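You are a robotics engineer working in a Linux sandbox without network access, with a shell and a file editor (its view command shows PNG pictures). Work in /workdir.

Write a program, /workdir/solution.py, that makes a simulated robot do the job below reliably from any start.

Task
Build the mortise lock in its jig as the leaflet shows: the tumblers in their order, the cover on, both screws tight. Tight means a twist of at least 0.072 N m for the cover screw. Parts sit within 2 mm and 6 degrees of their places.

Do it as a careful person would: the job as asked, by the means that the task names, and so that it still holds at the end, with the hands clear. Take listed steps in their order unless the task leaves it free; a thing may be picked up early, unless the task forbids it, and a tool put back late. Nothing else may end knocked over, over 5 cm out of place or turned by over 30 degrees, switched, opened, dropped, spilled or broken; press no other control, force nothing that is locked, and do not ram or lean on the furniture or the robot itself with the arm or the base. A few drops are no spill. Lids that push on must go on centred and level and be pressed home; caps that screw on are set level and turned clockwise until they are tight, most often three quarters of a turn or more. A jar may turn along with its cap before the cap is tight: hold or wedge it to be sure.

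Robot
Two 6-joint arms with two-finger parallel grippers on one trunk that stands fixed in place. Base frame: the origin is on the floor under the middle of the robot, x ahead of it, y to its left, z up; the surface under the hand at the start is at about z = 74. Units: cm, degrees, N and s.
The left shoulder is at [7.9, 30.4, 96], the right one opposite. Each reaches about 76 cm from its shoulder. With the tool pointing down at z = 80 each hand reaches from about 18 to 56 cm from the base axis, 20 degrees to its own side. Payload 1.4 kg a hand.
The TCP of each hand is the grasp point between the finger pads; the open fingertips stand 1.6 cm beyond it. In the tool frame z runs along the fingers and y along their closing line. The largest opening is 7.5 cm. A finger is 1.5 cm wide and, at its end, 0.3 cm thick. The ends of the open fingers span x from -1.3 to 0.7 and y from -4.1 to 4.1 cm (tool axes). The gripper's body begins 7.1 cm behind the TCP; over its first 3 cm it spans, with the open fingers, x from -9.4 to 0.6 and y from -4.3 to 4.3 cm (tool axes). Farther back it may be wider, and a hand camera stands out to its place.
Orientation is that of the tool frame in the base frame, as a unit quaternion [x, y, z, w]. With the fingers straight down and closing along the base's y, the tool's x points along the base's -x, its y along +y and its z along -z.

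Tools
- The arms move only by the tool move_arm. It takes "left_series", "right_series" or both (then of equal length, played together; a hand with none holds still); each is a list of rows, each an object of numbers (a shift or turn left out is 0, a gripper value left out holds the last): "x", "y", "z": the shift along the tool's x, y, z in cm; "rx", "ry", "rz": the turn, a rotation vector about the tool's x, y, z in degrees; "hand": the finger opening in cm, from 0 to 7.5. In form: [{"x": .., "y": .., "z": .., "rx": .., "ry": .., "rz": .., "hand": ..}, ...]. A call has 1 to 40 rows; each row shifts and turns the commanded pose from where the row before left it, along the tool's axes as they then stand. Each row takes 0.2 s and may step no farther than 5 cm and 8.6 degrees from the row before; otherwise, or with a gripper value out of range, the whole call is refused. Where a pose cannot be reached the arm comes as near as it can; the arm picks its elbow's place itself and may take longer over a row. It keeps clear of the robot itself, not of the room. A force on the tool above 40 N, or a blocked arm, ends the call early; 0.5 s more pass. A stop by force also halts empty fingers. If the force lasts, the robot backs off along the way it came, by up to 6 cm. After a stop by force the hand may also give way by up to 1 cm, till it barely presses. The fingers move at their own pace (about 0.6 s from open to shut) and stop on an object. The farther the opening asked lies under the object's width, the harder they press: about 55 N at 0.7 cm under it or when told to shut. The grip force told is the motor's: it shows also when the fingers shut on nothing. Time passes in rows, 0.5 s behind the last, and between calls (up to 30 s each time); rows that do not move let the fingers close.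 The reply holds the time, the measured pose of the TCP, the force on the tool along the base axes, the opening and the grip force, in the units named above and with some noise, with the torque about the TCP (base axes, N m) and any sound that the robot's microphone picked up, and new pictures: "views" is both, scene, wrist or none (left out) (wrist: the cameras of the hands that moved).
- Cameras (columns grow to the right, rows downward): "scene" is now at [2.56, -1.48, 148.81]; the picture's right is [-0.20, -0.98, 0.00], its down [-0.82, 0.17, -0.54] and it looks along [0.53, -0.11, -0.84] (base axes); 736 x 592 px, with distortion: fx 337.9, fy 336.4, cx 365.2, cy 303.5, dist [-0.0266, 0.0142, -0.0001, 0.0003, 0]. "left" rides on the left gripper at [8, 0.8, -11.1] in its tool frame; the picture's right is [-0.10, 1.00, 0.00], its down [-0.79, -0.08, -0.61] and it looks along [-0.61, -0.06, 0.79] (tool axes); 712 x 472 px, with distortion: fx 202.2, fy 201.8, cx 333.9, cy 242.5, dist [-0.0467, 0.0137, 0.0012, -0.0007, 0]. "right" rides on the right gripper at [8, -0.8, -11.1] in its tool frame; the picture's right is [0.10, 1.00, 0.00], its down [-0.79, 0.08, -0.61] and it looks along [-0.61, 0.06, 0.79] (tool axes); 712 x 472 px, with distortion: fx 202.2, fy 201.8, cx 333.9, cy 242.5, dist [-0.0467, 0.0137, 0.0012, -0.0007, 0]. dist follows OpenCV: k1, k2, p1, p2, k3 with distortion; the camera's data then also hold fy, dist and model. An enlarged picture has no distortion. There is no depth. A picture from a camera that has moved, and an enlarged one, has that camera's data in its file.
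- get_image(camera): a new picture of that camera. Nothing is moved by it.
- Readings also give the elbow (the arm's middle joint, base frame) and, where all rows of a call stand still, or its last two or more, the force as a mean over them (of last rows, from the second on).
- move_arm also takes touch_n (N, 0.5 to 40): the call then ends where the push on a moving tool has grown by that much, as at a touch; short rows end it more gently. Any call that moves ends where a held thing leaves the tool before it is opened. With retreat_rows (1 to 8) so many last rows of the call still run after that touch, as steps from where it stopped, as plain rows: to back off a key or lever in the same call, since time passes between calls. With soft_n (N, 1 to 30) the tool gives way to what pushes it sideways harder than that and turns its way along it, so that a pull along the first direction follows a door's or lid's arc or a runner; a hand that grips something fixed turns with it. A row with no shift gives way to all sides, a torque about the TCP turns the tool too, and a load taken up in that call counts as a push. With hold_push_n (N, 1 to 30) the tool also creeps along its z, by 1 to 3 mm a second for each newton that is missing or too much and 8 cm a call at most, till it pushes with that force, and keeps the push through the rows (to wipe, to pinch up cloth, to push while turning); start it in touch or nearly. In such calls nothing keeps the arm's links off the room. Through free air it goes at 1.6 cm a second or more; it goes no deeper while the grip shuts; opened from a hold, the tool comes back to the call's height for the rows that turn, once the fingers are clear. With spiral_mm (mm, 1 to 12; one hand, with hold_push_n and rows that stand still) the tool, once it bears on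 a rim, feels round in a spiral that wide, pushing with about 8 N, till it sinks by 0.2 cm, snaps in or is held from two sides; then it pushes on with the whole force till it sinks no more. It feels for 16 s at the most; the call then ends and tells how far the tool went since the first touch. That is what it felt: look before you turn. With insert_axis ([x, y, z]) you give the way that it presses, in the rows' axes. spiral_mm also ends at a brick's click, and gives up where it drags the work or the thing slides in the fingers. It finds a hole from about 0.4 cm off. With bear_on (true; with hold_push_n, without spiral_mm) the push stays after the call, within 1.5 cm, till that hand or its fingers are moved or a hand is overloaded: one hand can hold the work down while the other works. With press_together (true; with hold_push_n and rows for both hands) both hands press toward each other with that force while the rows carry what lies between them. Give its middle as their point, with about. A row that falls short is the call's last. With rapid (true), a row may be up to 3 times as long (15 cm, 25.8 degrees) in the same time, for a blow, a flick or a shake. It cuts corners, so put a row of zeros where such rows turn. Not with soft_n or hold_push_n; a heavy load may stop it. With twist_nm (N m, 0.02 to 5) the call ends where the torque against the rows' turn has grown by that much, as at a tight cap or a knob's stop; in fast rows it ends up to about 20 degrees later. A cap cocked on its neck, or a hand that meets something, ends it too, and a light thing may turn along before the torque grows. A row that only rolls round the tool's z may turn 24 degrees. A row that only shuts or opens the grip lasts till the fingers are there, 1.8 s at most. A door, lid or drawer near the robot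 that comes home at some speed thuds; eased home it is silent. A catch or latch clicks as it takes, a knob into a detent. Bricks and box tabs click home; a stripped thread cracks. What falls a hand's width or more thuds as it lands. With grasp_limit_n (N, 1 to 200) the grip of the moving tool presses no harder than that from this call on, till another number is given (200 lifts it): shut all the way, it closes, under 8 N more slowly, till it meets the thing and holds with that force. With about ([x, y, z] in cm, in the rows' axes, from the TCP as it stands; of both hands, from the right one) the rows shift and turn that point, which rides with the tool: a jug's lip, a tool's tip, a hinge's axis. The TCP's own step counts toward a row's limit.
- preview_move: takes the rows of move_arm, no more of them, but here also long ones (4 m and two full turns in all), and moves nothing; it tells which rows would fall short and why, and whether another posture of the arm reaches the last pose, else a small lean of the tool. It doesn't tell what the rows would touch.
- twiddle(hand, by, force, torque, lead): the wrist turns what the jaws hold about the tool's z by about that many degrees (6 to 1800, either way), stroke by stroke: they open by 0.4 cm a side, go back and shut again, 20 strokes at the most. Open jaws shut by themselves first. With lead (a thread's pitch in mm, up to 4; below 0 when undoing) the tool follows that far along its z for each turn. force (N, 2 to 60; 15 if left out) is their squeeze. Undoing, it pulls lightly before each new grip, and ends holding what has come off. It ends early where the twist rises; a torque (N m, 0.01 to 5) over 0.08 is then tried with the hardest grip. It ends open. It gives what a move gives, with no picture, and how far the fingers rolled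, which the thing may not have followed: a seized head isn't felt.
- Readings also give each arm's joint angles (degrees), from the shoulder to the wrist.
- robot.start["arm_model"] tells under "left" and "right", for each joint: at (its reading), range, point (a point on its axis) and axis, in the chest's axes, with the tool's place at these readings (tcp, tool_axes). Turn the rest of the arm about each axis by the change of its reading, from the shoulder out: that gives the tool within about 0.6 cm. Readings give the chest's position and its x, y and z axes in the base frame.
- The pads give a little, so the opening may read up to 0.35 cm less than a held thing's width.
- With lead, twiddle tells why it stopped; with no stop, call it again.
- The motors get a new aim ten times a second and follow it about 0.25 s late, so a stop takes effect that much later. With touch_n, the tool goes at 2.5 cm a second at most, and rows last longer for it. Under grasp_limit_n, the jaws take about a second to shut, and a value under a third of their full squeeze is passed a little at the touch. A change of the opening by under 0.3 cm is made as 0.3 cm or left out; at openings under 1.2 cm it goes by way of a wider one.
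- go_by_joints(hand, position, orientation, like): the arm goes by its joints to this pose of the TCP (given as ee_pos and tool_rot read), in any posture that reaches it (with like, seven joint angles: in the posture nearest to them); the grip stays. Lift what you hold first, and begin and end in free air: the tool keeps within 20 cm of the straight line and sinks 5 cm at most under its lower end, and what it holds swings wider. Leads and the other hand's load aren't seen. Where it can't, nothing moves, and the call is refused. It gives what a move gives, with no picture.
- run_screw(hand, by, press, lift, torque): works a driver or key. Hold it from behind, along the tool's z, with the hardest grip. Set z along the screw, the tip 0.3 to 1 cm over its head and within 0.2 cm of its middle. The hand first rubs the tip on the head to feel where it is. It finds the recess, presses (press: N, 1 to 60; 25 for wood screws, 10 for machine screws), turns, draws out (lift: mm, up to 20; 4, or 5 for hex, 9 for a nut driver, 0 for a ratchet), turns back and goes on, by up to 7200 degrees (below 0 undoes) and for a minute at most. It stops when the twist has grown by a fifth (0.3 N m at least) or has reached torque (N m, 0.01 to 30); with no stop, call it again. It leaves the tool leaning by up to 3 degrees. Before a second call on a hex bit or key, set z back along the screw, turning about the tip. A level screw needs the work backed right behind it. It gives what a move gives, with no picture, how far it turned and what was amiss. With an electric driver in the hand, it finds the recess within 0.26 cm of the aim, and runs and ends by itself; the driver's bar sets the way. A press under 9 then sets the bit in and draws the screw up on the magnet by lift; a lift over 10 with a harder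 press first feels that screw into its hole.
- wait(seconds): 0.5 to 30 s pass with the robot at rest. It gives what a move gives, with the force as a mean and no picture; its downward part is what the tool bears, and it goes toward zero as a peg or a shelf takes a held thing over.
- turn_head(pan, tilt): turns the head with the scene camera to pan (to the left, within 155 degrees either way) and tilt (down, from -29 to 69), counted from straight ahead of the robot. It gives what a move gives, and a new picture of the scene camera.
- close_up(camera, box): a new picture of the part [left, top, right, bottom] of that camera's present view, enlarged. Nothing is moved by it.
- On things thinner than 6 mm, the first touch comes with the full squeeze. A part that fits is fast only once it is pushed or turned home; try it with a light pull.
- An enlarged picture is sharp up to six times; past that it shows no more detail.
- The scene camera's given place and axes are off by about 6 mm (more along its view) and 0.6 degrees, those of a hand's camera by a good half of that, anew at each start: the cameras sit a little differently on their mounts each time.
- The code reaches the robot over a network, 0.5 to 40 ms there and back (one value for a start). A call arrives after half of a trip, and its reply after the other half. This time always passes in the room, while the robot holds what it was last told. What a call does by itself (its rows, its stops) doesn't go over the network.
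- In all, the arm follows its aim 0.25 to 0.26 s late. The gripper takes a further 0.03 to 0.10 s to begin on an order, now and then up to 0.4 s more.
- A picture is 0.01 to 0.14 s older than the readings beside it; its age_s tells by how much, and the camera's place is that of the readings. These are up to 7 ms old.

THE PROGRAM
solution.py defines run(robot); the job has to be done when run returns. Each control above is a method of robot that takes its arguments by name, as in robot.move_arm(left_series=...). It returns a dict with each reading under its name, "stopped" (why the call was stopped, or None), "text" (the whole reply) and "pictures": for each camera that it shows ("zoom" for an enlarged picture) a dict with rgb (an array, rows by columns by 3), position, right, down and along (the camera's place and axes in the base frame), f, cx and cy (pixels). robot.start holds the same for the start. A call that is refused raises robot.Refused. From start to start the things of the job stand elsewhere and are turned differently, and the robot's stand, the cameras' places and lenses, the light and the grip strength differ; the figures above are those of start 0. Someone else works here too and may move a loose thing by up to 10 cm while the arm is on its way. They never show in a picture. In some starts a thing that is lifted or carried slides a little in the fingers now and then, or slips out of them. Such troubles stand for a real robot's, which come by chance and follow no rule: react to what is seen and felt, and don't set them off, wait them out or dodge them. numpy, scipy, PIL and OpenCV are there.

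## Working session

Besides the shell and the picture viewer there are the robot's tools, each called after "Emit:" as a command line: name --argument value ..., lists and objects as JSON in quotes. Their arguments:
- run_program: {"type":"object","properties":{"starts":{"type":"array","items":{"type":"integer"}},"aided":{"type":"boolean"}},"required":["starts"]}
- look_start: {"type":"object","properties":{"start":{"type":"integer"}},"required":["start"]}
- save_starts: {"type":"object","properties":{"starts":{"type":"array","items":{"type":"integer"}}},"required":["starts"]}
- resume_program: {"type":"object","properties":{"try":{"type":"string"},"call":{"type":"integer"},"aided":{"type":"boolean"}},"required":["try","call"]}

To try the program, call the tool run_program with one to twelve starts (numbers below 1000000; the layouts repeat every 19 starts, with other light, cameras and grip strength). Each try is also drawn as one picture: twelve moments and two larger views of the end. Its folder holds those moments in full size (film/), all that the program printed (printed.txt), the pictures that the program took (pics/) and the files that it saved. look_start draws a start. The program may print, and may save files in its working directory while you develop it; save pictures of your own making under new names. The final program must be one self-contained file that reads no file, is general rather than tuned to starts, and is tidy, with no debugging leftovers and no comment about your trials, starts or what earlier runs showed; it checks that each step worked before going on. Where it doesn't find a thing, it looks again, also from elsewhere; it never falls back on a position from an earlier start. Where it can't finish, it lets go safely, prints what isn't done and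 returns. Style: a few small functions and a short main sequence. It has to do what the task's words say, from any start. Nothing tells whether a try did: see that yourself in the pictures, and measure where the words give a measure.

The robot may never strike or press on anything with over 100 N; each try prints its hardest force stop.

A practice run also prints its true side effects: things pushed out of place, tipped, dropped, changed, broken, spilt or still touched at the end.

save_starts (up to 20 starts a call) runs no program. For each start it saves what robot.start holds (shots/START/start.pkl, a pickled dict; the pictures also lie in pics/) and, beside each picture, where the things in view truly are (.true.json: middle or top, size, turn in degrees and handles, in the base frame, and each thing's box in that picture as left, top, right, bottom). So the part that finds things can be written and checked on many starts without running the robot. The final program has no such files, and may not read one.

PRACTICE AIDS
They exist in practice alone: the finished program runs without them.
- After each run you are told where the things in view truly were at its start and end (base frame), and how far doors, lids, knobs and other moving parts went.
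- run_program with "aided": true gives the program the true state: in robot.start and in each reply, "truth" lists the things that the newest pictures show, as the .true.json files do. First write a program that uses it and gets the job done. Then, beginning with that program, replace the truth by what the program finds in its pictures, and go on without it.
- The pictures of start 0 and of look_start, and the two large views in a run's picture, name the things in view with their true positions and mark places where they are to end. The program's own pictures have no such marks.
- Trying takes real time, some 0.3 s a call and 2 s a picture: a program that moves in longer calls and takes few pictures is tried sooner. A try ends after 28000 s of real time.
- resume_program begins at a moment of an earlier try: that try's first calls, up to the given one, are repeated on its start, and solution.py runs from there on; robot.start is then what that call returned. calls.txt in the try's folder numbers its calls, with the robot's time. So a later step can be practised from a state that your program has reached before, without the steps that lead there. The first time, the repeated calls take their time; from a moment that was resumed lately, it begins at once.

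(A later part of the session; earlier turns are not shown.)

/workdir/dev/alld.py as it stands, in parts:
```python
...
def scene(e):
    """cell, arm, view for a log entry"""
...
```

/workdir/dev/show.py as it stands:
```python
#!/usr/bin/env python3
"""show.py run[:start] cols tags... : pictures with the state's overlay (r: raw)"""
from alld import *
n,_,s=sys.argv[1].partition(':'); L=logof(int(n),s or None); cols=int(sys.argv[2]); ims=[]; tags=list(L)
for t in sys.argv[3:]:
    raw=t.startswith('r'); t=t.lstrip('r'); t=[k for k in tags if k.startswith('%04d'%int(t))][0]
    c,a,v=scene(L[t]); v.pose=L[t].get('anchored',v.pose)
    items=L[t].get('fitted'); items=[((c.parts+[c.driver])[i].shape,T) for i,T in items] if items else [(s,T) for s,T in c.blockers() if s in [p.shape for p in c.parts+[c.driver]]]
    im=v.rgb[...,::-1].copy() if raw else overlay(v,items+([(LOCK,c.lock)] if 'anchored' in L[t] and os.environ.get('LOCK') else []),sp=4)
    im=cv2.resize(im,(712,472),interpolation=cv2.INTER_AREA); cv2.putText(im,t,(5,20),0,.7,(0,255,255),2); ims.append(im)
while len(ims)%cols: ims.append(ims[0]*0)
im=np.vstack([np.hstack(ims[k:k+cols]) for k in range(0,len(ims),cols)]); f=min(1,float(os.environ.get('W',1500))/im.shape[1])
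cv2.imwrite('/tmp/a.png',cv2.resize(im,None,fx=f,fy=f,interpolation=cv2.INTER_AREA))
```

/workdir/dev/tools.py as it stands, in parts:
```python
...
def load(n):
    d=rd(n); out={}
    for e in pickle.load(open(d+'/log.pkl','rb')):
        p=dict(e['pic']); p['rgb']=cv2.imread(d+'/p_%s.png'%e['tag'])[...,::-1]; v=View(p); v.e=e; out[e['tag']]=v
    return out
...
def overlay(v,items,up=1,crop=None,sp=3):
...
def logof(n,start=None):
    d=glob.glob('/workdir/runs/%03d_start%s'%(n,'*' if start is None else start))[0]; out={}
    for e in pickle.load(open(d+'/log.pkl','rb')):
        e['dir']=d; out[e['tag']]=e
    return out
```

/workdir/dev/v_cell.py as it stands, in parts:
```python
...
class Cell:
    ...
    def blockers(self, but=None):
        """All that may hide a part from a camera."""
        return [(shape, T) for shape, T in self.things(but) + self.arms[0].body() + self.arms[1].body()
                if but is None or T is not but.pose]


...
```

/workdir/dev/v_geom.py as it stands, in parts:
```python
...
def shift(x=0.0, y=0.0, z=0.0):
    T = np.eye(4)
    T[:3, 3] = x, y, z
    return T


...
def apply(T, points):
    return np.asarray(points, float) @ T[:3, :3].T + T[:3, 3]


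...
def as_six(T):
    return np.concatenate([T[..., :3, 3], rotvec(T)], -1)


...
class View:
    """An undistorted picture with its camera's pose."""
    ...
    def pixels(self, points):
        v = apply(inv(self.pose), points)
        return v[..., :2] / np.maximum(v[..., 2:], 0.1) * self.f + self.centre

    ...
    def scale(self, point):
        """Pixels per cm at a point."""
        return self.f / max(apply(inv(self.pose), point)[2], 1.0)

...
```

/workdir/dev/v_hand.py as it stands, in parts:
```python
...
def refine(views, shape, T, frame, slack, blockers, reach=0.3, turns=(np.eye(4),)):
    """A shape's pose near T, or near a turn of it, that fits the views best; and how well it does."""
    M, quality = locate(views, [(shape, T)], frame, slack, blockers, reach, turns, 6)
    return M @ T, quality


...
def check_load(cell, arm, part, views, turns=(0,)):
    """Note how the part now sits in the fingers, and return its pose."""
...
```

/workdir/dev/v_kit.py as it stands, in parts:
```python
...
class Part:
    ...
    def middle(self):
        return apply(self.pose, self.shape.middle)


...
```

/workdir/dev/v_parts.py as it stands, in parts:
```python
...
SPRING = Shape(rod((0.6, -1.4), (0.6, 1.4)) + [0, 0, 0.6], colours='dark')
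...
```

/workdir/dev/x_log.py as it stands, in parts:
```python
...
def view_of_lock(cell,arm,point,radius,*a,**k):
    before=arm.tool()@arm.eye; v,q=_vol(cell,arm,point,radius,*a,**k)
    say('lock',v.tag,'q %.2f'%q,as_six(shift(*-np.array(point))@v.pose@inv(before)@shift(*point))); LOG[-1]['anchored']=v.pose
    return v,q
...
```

```bash
cd /workdir/dev; ./lg 048_start61 xxx| sed -n '/^604 /,/^639 check/p;/^686 /,/^728 seated/p' | cut -c1-150 | grep -v 'grip' | awk '/ lock /{printf "%s %s %s %s%s%s%s%s%s | ", $3,$5,"",$6,$7,$8,"","",""; next}{print}'; ./show.py 48:61 4 633 634 638 639 707 708 781 782
```

```text
606 refine 0606r q .65 [.03 .1 .07 -2.12 .34 -.7 ]
608 post_observer h90 t-15 [9. 3. 19.] own [-14. -8. 1.]
0609r .72  [.1-.37-.3 | 0610l .79  [-.08.13.09 | 610 refine 0609r,0610l q .81 [.19 .07 -.03 .11 -1.07 .02]
612 settle 26,-2,44 14,-3,37
0613r .70  [-.04.22.07 | 0614l .78  [-.24-.08-.34 | 614 refine 0613r,0614l q .78 [-.03 . -. -.08 -.4 -.06]
615 settle 14,6,32
0617r .60  [-.13-.32.2 | 0618l .75  [.08.02.39 | 618 refine 0617r,0618l q .71 [.05 .02 .04 -1.37 3.03 -.28]
618 seated False [.11 -.08 .69 -.88 2.28 -.03]
621 settle 23,-7,24 4,4,46
0622r .64  [.11.31-.22 | 0623l .77  [-.06-.04.01 | 623 refine 0622r,0623l q .77 [-.12 -.09 -.04 -3.13 6.1 -.57]
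631 settle -2,2,11 25,20,57 -14,14,13 21,-2,46 20,10,44 1,-5,21 5,15,41 6,4,33
0633r .49  [.03-.11.16 | 0634l .77  [-.16-.1-.2 | 634 refine 0633r,0634l q .72 [.1 .08 .05 5.29 -6.42 -.77]
634 seated True [.06 .04 .31 5.51 -6.63 -.44]
0638r .60  [.01.-.22 | 0639l .80  [-.07.04.28 | 639 refine 0638r,0639l q .74 [.07 .27 .09 .5 .01 -.51]
639 seated False [.07 .27 .09 .5 .01 -.51]
639 check_seated:1419 < put_in:1411 < fetch_and_fit:1553 < <lambda>:1612 < persist:1596 Setback('the left screw does not sit right')
688 refine 0688l q .69 [.01 .1 -.15 1.29 -.48 -1.5 ]
690 post_observer h-90 t-15 [-. -7. 32.] own [-3. 14. 3.]
0691l .65  [.46.06-.12 | 0692r .83  [-.18.04.18 | 692 refine 0691l,0692r q .79 [-.05 .15 .03 1.2 1.2 .53]
695 settle 34,-20,75 36,-18,62 19,-21,45
0696l .60  [.18.13.19 | 0697r .75  [.21.15.27 | 697 refine 0696l,0697r q .69 [.02 -.01 .01 -1.3 -1.03 .11]
705 settle 15,-17,65 24,-19,65 26,-18,69 24,-15,70 39,-13,78 41,-24,74 41,-23,71 41,-20,68
0707l .51  [.15-.14.31 | 0708r .78  [.44.24.09 | 708 refine 0707l,0708r q .65 [-.18 .19 -.01 2.09 .65 -.82]
708 seated False [.49 -.58 1.16 .19 -1.18 -1.23]
715 settle 29,-21,64 25,-20,66 22,-15,67 23,-12,68 19,-23,57 4,6,9
0716l .66  [-.1.15-.05 | 0717r .70  [.72-.1.15 | 717 refine 0716l,0717r q .68 [.13 -.2 -.04 3.37 .54 -.29]
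725 settle 2,14,17 -5,16,22 -2,4,21 -2,1,19 -1,2,21 -2,1,21 -0,5,22 3,1,22
0727l .63  [.02.06.04 | 0728r .72  [-.17.22.1 | 728 refine 0727l,0728r q .73 [-.06 -.02 .03 2.21 .52 -.53]
728 seated False [.21 -.12 .68 1.2 -.33 -.28]
```

View /tmp/a.png

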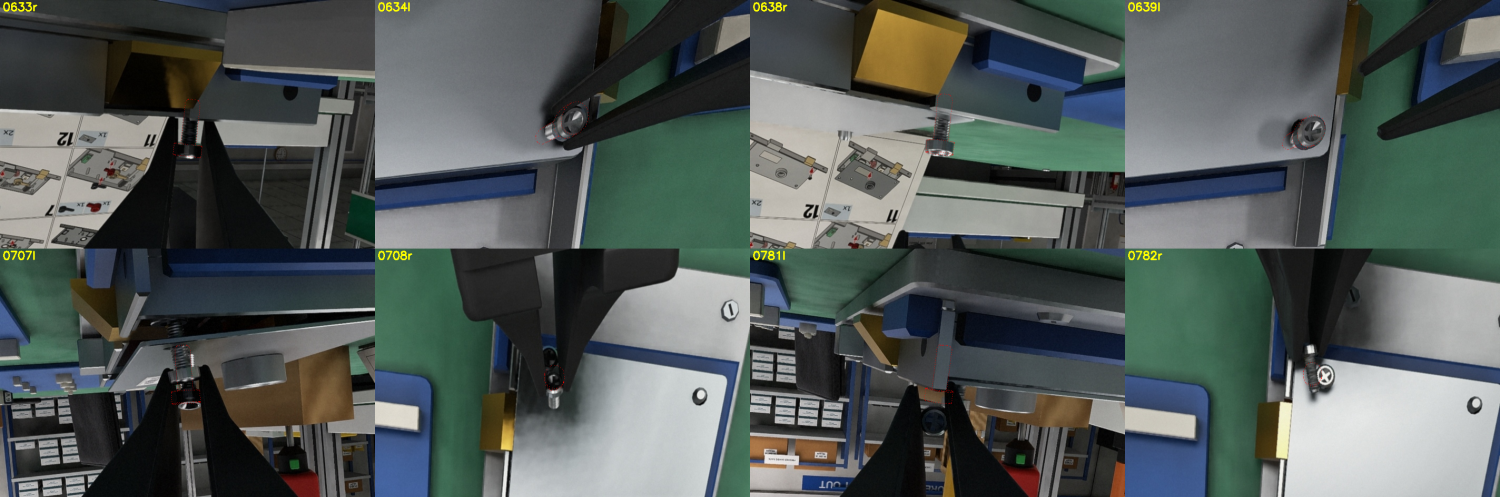

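```bash
cd /workdir/dev; ./lg 048_start62 | sed -n '/===== spring/,/===== follower/p;/===== rocker/,/^378 app/p;/===== right screw/,/^704 app/p' | cut -c1-130 | grep -v 'settle\|grip 0\|post_obs\|grip'; ./lg 048_start64 | sed -n '/===== right screw/,/^53[0-9]/p' | cut -c1-130;./lg 048_start59 | sed -n '/===== right screw/,/^763 choose_move:/p' | cut -c1-130
```

```text
168 ===== spring
168 choose_move spring left w 1.2 pick h0 t41 place h-0 t42 e68
170 spot spring True [47.95 14.25 75.34] yaw 179 tilt 6
170 choose_move spring left w 1.2 pick h-1 t36 place h-0 t42 e68
174 at grasp [.05 -.05 .03]
197 seated False [.33 -.14 .47 .46 -3.96 -1.87]
217 seated False [.31 .06 .61 .99 -3.18 -2.42]
231 choose_move spring left w 1.2 pick h60 t42 place h-0 t42 e66
233 spot spring True [50.67 32.41 74.5 ] yaw 60 tilt 6
233 choose_move spring left w 1.2 pick h60 t36 place h-0 t42 e66
238 at grasp [-.04 -.07 .13]
260 seated False [.17 -.09 .78 1.13 -4.37 -2.41]
276 seated True [.28 .17 -.01 .55 .7 .07]
278 reach:674 < move:679 < let_go:1381 < put_in:1410 < fetch_and_fit:1553 < <lambda>:1612 < persist:1596 Setback('the left arm can
278 choose_move spring right w 1.2 pick h0 t29 place h-0 t30 e79
281 spot spring False [53.95 -4.82 75.64] yaw 0 tilt 1
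282 spot spring False [53.95 -4.82 75.64] yaw 0 tilt 1
282 approach:1254 < fetch_and_fit:1550 < <lambda>:1612 < persist:1596 Setback('the spring is not where it was')
292 fetch_and_fit:1549 < <lambda>:1612 < persist:1596 Setback('the spring is not to be seen')
292 SKIPPED spring
292 ===== follower
368 ===== rocker
368 choose_move rocker left w 1.49 pick h-74 t45 place h-35 t48 e75
370 spot rocker True [53.65 19.51 75.21] yaw -170 tilt 12
370 choose_move rocker left w 1.49 pick h39 t39 place h-50 t48 e77
372 spot rocker True [54.41 19.96 75.1 ] yaw -115 tilt 12
372 choose_move rocker left w 1.49 pick h-69 t43 place h-35 t48 e75
374 spot rocker True [53.61 19.48 75.24] yaw -173 tilt 12
374 choose_move rocker left w 1.49 pick h37 t39 place h-50 t48 e77
376 spot rocker True [54.43 19.95 75.13] yaw -114 tilt 12
376 choose_move rocker left w 1.49 pick h-69 t43 place h-35 t48 e75
378 spot rocker True [53.66 19.48 75.2 ] yaw -171 tilt 12
378 approach:1254 < fetch_and_fit:1550 < <lambda>:1612 < persist:1596 Setback('the rocker is not where it was')
674 ===== right screw
674 choose_move right screw left w .92 pick h7 t30 place h-80 t30 e76
676 spot right screw False [48.08 13.4 74.58] yaw -173 tilt 80
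677 spot right screw True [49.09 12.86 74.56] yaw 8 tilt 80
677 choose_move right screw left w .92 pick h8 t42 place h-60 t42 e63
679 spot right screw False [49.09 12.86 74.56] yaw 8 tilt 80
680 spot right screw True [49.72 14.57 74.57] yaw -169 tilt 79
680 choose_move right screw left w .92 pick h11 t29 place h-80 t30 e76
682 spot right screw False [49.72 14.57 74.57] yaw -169 tilt 79
683 spot right screw True [49.47 14.66 74.52] yaw -171 tilt 80
683 choose_move right screw left w .92 pick h9 t30 place h-80 t30 e76
685 spot right screw False [49.47 14.66 74.52] yaw -171 tilt 80
686 spot right screw True [49.05 14.75 74.53] yaw 7 tilt 80
686 choose_move right screw left w .92 pick h7 t42 place h-60 t42 e63
688 spot right screw False [49.05 14.75 74.53] yaw 7 tilt 80
689 spot right screw True [49.13 12.62 74.53] yaw 7 tilt 80
689 approach:1254 < fetch_and_fit:1550 < <lambda>:1612 < persist:1596 Setback('the right screw is not where it was')
689 choose_move right screw left w .92 pick h7 t42 place h-60 t42 e63
691 spot right screw False [49.13 12.62 74.53] yaw 7 tilt 80
692 spot right screw True [50.07 14.82 74.56] yaw 180 tilt 79
692 choose_move right screw left w .92 pick h-0 t29 place h-80 t30 e76
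694 spot right screw False [50.07 14.82 74.56] yaw 180 tilt 79
695 spot right screw True [48.86 12.76 74.57] yaw 170 tilt 80
695 choose_move right screw left w .92 pick h-10 t30 place h-80 t30 e76
697 spot right screw False [48.86 12.76 74.57] yaw 170 tilt 80
698 spot right screw True [49.36 14.14 74.57] yaw 9 tilt 80
698 choose_move right screw left w .92 pick h9 t42 place h-60 t42 e63
700 spot right screw False [49.36 14.14 74.57] yaw 9 tilt 80
701 spot right screw True [48.61 12.76 74.55] yaw 177 tilt 80
701 choose_move right screw left w .92 pick h-4 t30 place h-80 t30 e76
703 spot right screw False [48.61 12.76 74.55] yaw 177 tilt 80
704 spot right screw True [49.06 14.54 74.57] yaw 6 tilt 80
704 approach:1254 < fetch_and_fit:1550 < <lambda>:1612 < persist:1596 Setback('the right screw is not where it was')
515 ===== right screw
515 choose_move right screw right w .92 pick h98 t6 place h60 t6 e100
517 spot right screw False [31.9 1.87 74.59] yaw 98 tilt 80
518 spot right screw True [42.83 .84 74.57] yaw -91 tilt 80
518 choose_move right screw right w 1.8 pick h-1 t18 place h-50 t18 e109
520 spot right screw False [42.83 .84 74.57] yaw -91 tilt 80
521 spot right screw False [42.83 .84 74.57] yaw -91 tilt 80
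521 approach:1254 < fetch_and_fit:1550 < <lambda>:1612 < persist:1596 Setback('the right screw is not where it was')
532 choose_move right screw right w .92 pick h91 t-28 place h-12 t52 e108
763 ===== right screw
763 choose_move:1213 < approach:1245 < fetch_and_fit:1550 < <lambda>:1612 < persist:1596 Setback('the right screw cannot be reache
```

```bash
cd /workdir/dev; ./show.py 48:62 4 370 372 r676 r677 216 217 275 276; cp /tmp/a.png /tmp/b.png; cat > t14.py <<'EOF'
from alld import *
ims=[]
for s,xy in ('62',(60.6,-21.7)),('62',(48,14)),('64',(50,-48.7)),('64',(31.9,1.9)),('59',(49,-18)),('62',(54.4,20.6)):
    L=logof(48,s); t=[k for k in L if k.endswith('top')]; t=t[-1] if xy==(48,14) else t[0]; c,a,v=scene(L[t])
    if s=='59': xy=scene(L['switch'])[0].parts[-1].middle[:2]; print(xy, c.lock)
    x,y=v.pixels([*xy,74.5]).astype(int); ims.append(cv2.resize(v.rgb[y-50:y+50,x-50:x+50,::-1],(250,250),interpolation=cv2.INTER_CUBIC))
cv2.imwrite('/tmp/a.png',np.vstack([cv2.imread('/tmp/b.png'),np.hstack(ims)]))
EOF
python3 t14.py; ./lg 048_start62 | sed -n '/^178 post/,/^224/p' | grep settle
```

```text
[ 63.149 -18.733] None
```

View /tmp/a.png

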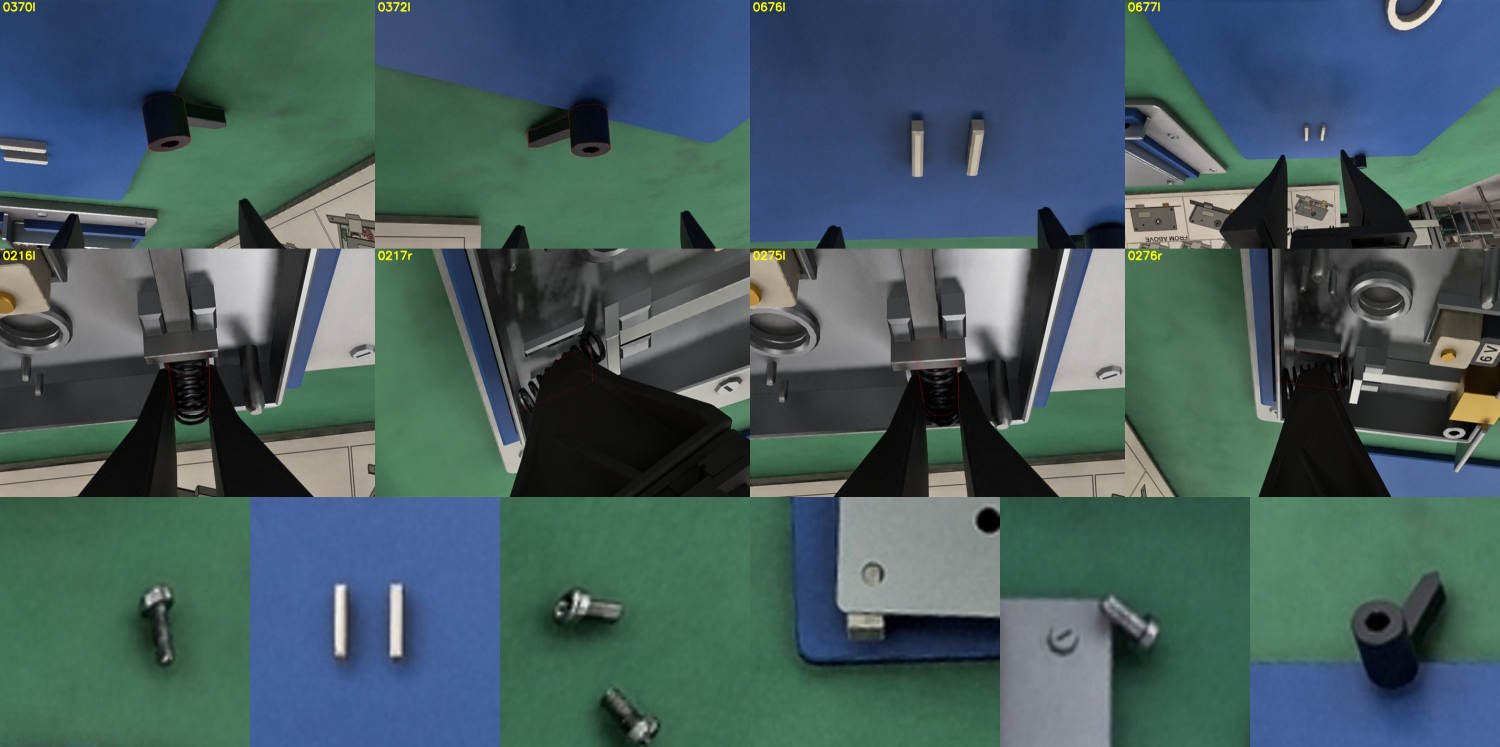

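```bash
cd /workdir/dev; cat > t15.py <<'EOF'
from alld import *
import copy
def filled(v,point,size):
    k=int(size*v.scale(point))|1
    return View(dict(rgb=cv2.morphologyEx(v.rgb,cv2.MORPH_OPEN,cv2.getStructuringElement(cv2.MORPH_ELLIPSE,(k,k))),f=v.f,cx=v.centre[0],cy=v.centre[1]),v.pose)
for run,s in [(48,x) for x in '57 59 61 62 63 64'.split()]+[(47,'38'),(47,'45')]:
    L=logof(run,s); tags=list(L); a=tags.index('spring'); b=tags.index('follower') if 'follower' in tags else len(tags); T=[t for t in tags[a+1:b] if t[-1] in 'lr']
    print('--',s); k=0; held0=None
    while k<len(T):
        e=L[T[k]]
        if 'anchored' in e and k+1<len(T): group=T[k:k+2]; k+=2
        else: group=[T[k]]; k+=1
        views=[]
        for t in group:
            c,arm,v=scene(L[t]); v.pose=L[t].get('anchored',v.pose); views.append(v)
            if t==group[0]: side=arm.side
        arm=c.arms[side=='right']; p=c.parts[3]; o=[]
        for size in 0,.25,.35:
            V=[filled(v,e['point'],size) if size else v for v in views]
            if arm.load:
                if len(group)==1 and size==0: held0=arm.load[0][1]
                arm.load=[(p.shape,held0)]
                P=check_load(c,arm,p,V); o.append(as_six(inv(held0)@arm.load[0][1])[[0,1,2,4,5]]); kind='hand%d'%len(group)
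            elif len(group)==2:
                seat=c.lock@p.seat; P,q=refine(V,p.shape,seat,shift(*apply(seat,p.shape.middle)),(.2,.2,.2,3,3,5),c.blockers(but=p)); o.append(as_six(inv(seat)@P)[[0,1,2,4,5]]); kind='seat'
            else: kind=None
        if kind: print(group[0],kind,*[' '.join('%5.2f'%x for x in z[:3])+' '+' '.join('%3.0f'%x for x in z[3:])+' |' for z in o])
EOF
python3 t15.py 2>&1 | head -70
```

```text
-- 57
0144r hand1 -0.11  0.04 -0.27  -2  -0 | -0.01  0.01 -0.26  -4  -2 | -0.05  0.02 -0.28  -3  -1 |
0147r hand2 -0.08  0.02 -0.21  -5  -0 | -0.11 -0.02 -0.16  -1  -1 | -0.10 -0.02 -0.15  -1  -1 |
0151r hand2 -0.13  0.01 -0.17  -6  -1 | -0.12 -0.01 -0.18  -6  -1 | -0.12 -0.01 -0.17  -6  -1 |
0157r hand2 -0.22  0.04 -0.25  -2   1 | -0.27 -0.00 -0.15  -0  -1 | -0.28  0.02 -0.14  -1  -2 |
0162r seat  0.02 -0.08 -0.14  -1   4 |  0.02 -0.09 -0.17  -1   4 |  0.03 -0.09 -0.18  -2   4 |
-- 59
0272l hand1  0.06  0.02 -0.17   2   1 |  0.06  0.02 -0.17   2   1 |  0.08  0.01 -0.16   2   1 |
0275l hand2  0.19  0.01 -0.13   1   0 |  0.18  0.01 -0.12   2   0 |  0.17  0.01 -0.11   2   0 |
0279l hand2  0.19  0.00 -0.12   1   0 |  0.19  0.01 -0.13   2   0 |  0.19  0.01 -0.12   2  -0 |
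0285l hand2  0.26  0.00 -0.15  -3   0 |  0.23 -0.02 -0.13   0   2 |  0.23 -0.01 -0.12   1   1 |
0290l seat -0.24 -0.08 -0.00   4  -1 | -0.10 -0.07 -0.00   3  -0 | -0.26 -0.07  0.03   1   0 |
-- 61
0166l hand1  0.04  0.01 -0.18  -1  -0 |  0.08  0.00 -0.16  -1  -0 |  0.07  0.00 -0.16  -1   0 |
0169l hand2  0.19 -0.02 -0.10  -2   0 |  0.19 -0.04 -0.11  -1   2 |  0.19 -0.04 -0.11  -1   2 |
0173l hand2  0.17 -0.01 -0.10  -2   0 |  0.23 -0.05 -0.08  -1   2 |  0.17  0.01 -0.13  -2  -1 |
0178l hand2  0.37 -0.00 -0.13  -4  -0 | -0.33  0.05 -0.08   2  -1 | -0.47  0.01 -0.12   3   1 |
0183l seat -0.21  0.13  0.07  -1  -2 | -0.01  0.06  0.11   0   1 |  0.06  0.14 -0.15  -3  -4 |
-- 62
0177l hand1 -0.22 -0.01 -0.21   1   0 | -0.29 -0.06 -0.17   4   3 | -0.30 -0.06 -0.17   4   3 |
0181l hand2 -0.19 -0.00 -0.19   1  -0 | -0.23 -0.05 -0.12   5   2 | -0.19 -0.06 -0.16   3   3 |
0185l hand2 -0.23 -0.03 -0.13   5   1 | -0.19 -0.09 -0.15   3   3 | -0.22 -0.09 -0.15   3   3 |
Traceback (most recent call last):
  File "/workdir/dev/t15.py", line 23, in <module>
    P=check_load(c,arm,p,V); o.append(as_six(inv(held0)@arm.load[0][1])[[0,1,2,4,5]]); kind='hand%d'%len(group)
  File "v_hand", line 183, in check_load
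alld.Setback: the spring is not in the fingers
```

```bash
cd /workdir/dev; cat > t14.py <<'EOF'
from alld import *
ims=[]
for s,t in ('61','0166l'),('61','0173l'),('61','0174r'),('61','0184r'),('59','0280r'),('59','0291r'),('57','0152l'),('57','0163l'):
    L=logof(48,s); t=[k for k in L if k[:4]==t[:4]]
    if not t: continue
    e=L[t[0]]; c,a,v=scene(e); v.pose=e.get('anchored',v.pose); T=e['fitted'][0][1]
    x,y=v.pixels(apply(T,SPRING.middle)); r=2.2*v.scale(T[:3,3]); S=370/(2*r)
    M=np.array([[S,0,S*(r-x)],[0,S,S*(r-y)]]); im=cv2.warpAffine(v.rgb,M,(370,370),flags=cv2.INTER_CUBIC); im=(255*(im/255.)**.5).astype(np.uint8)
    V=View(dict(rgb=im,f=v.f*S,cx=S*(v.centre[0]+r-x),cy=S*(v.centre[1]+r-y)),v.pose); ims.append(overlay(V,[(SPRING,T)],sp=5))
while len(ims)%4: ims.append(ims[0]*0)
cv2.imwrite('/tmp/a.png',np.vstack([np.hstack(ims[k:k+4]) for k in range(0,len(ims),4)]))
EOF
python3 t14.py
```

```text
(no output)
```

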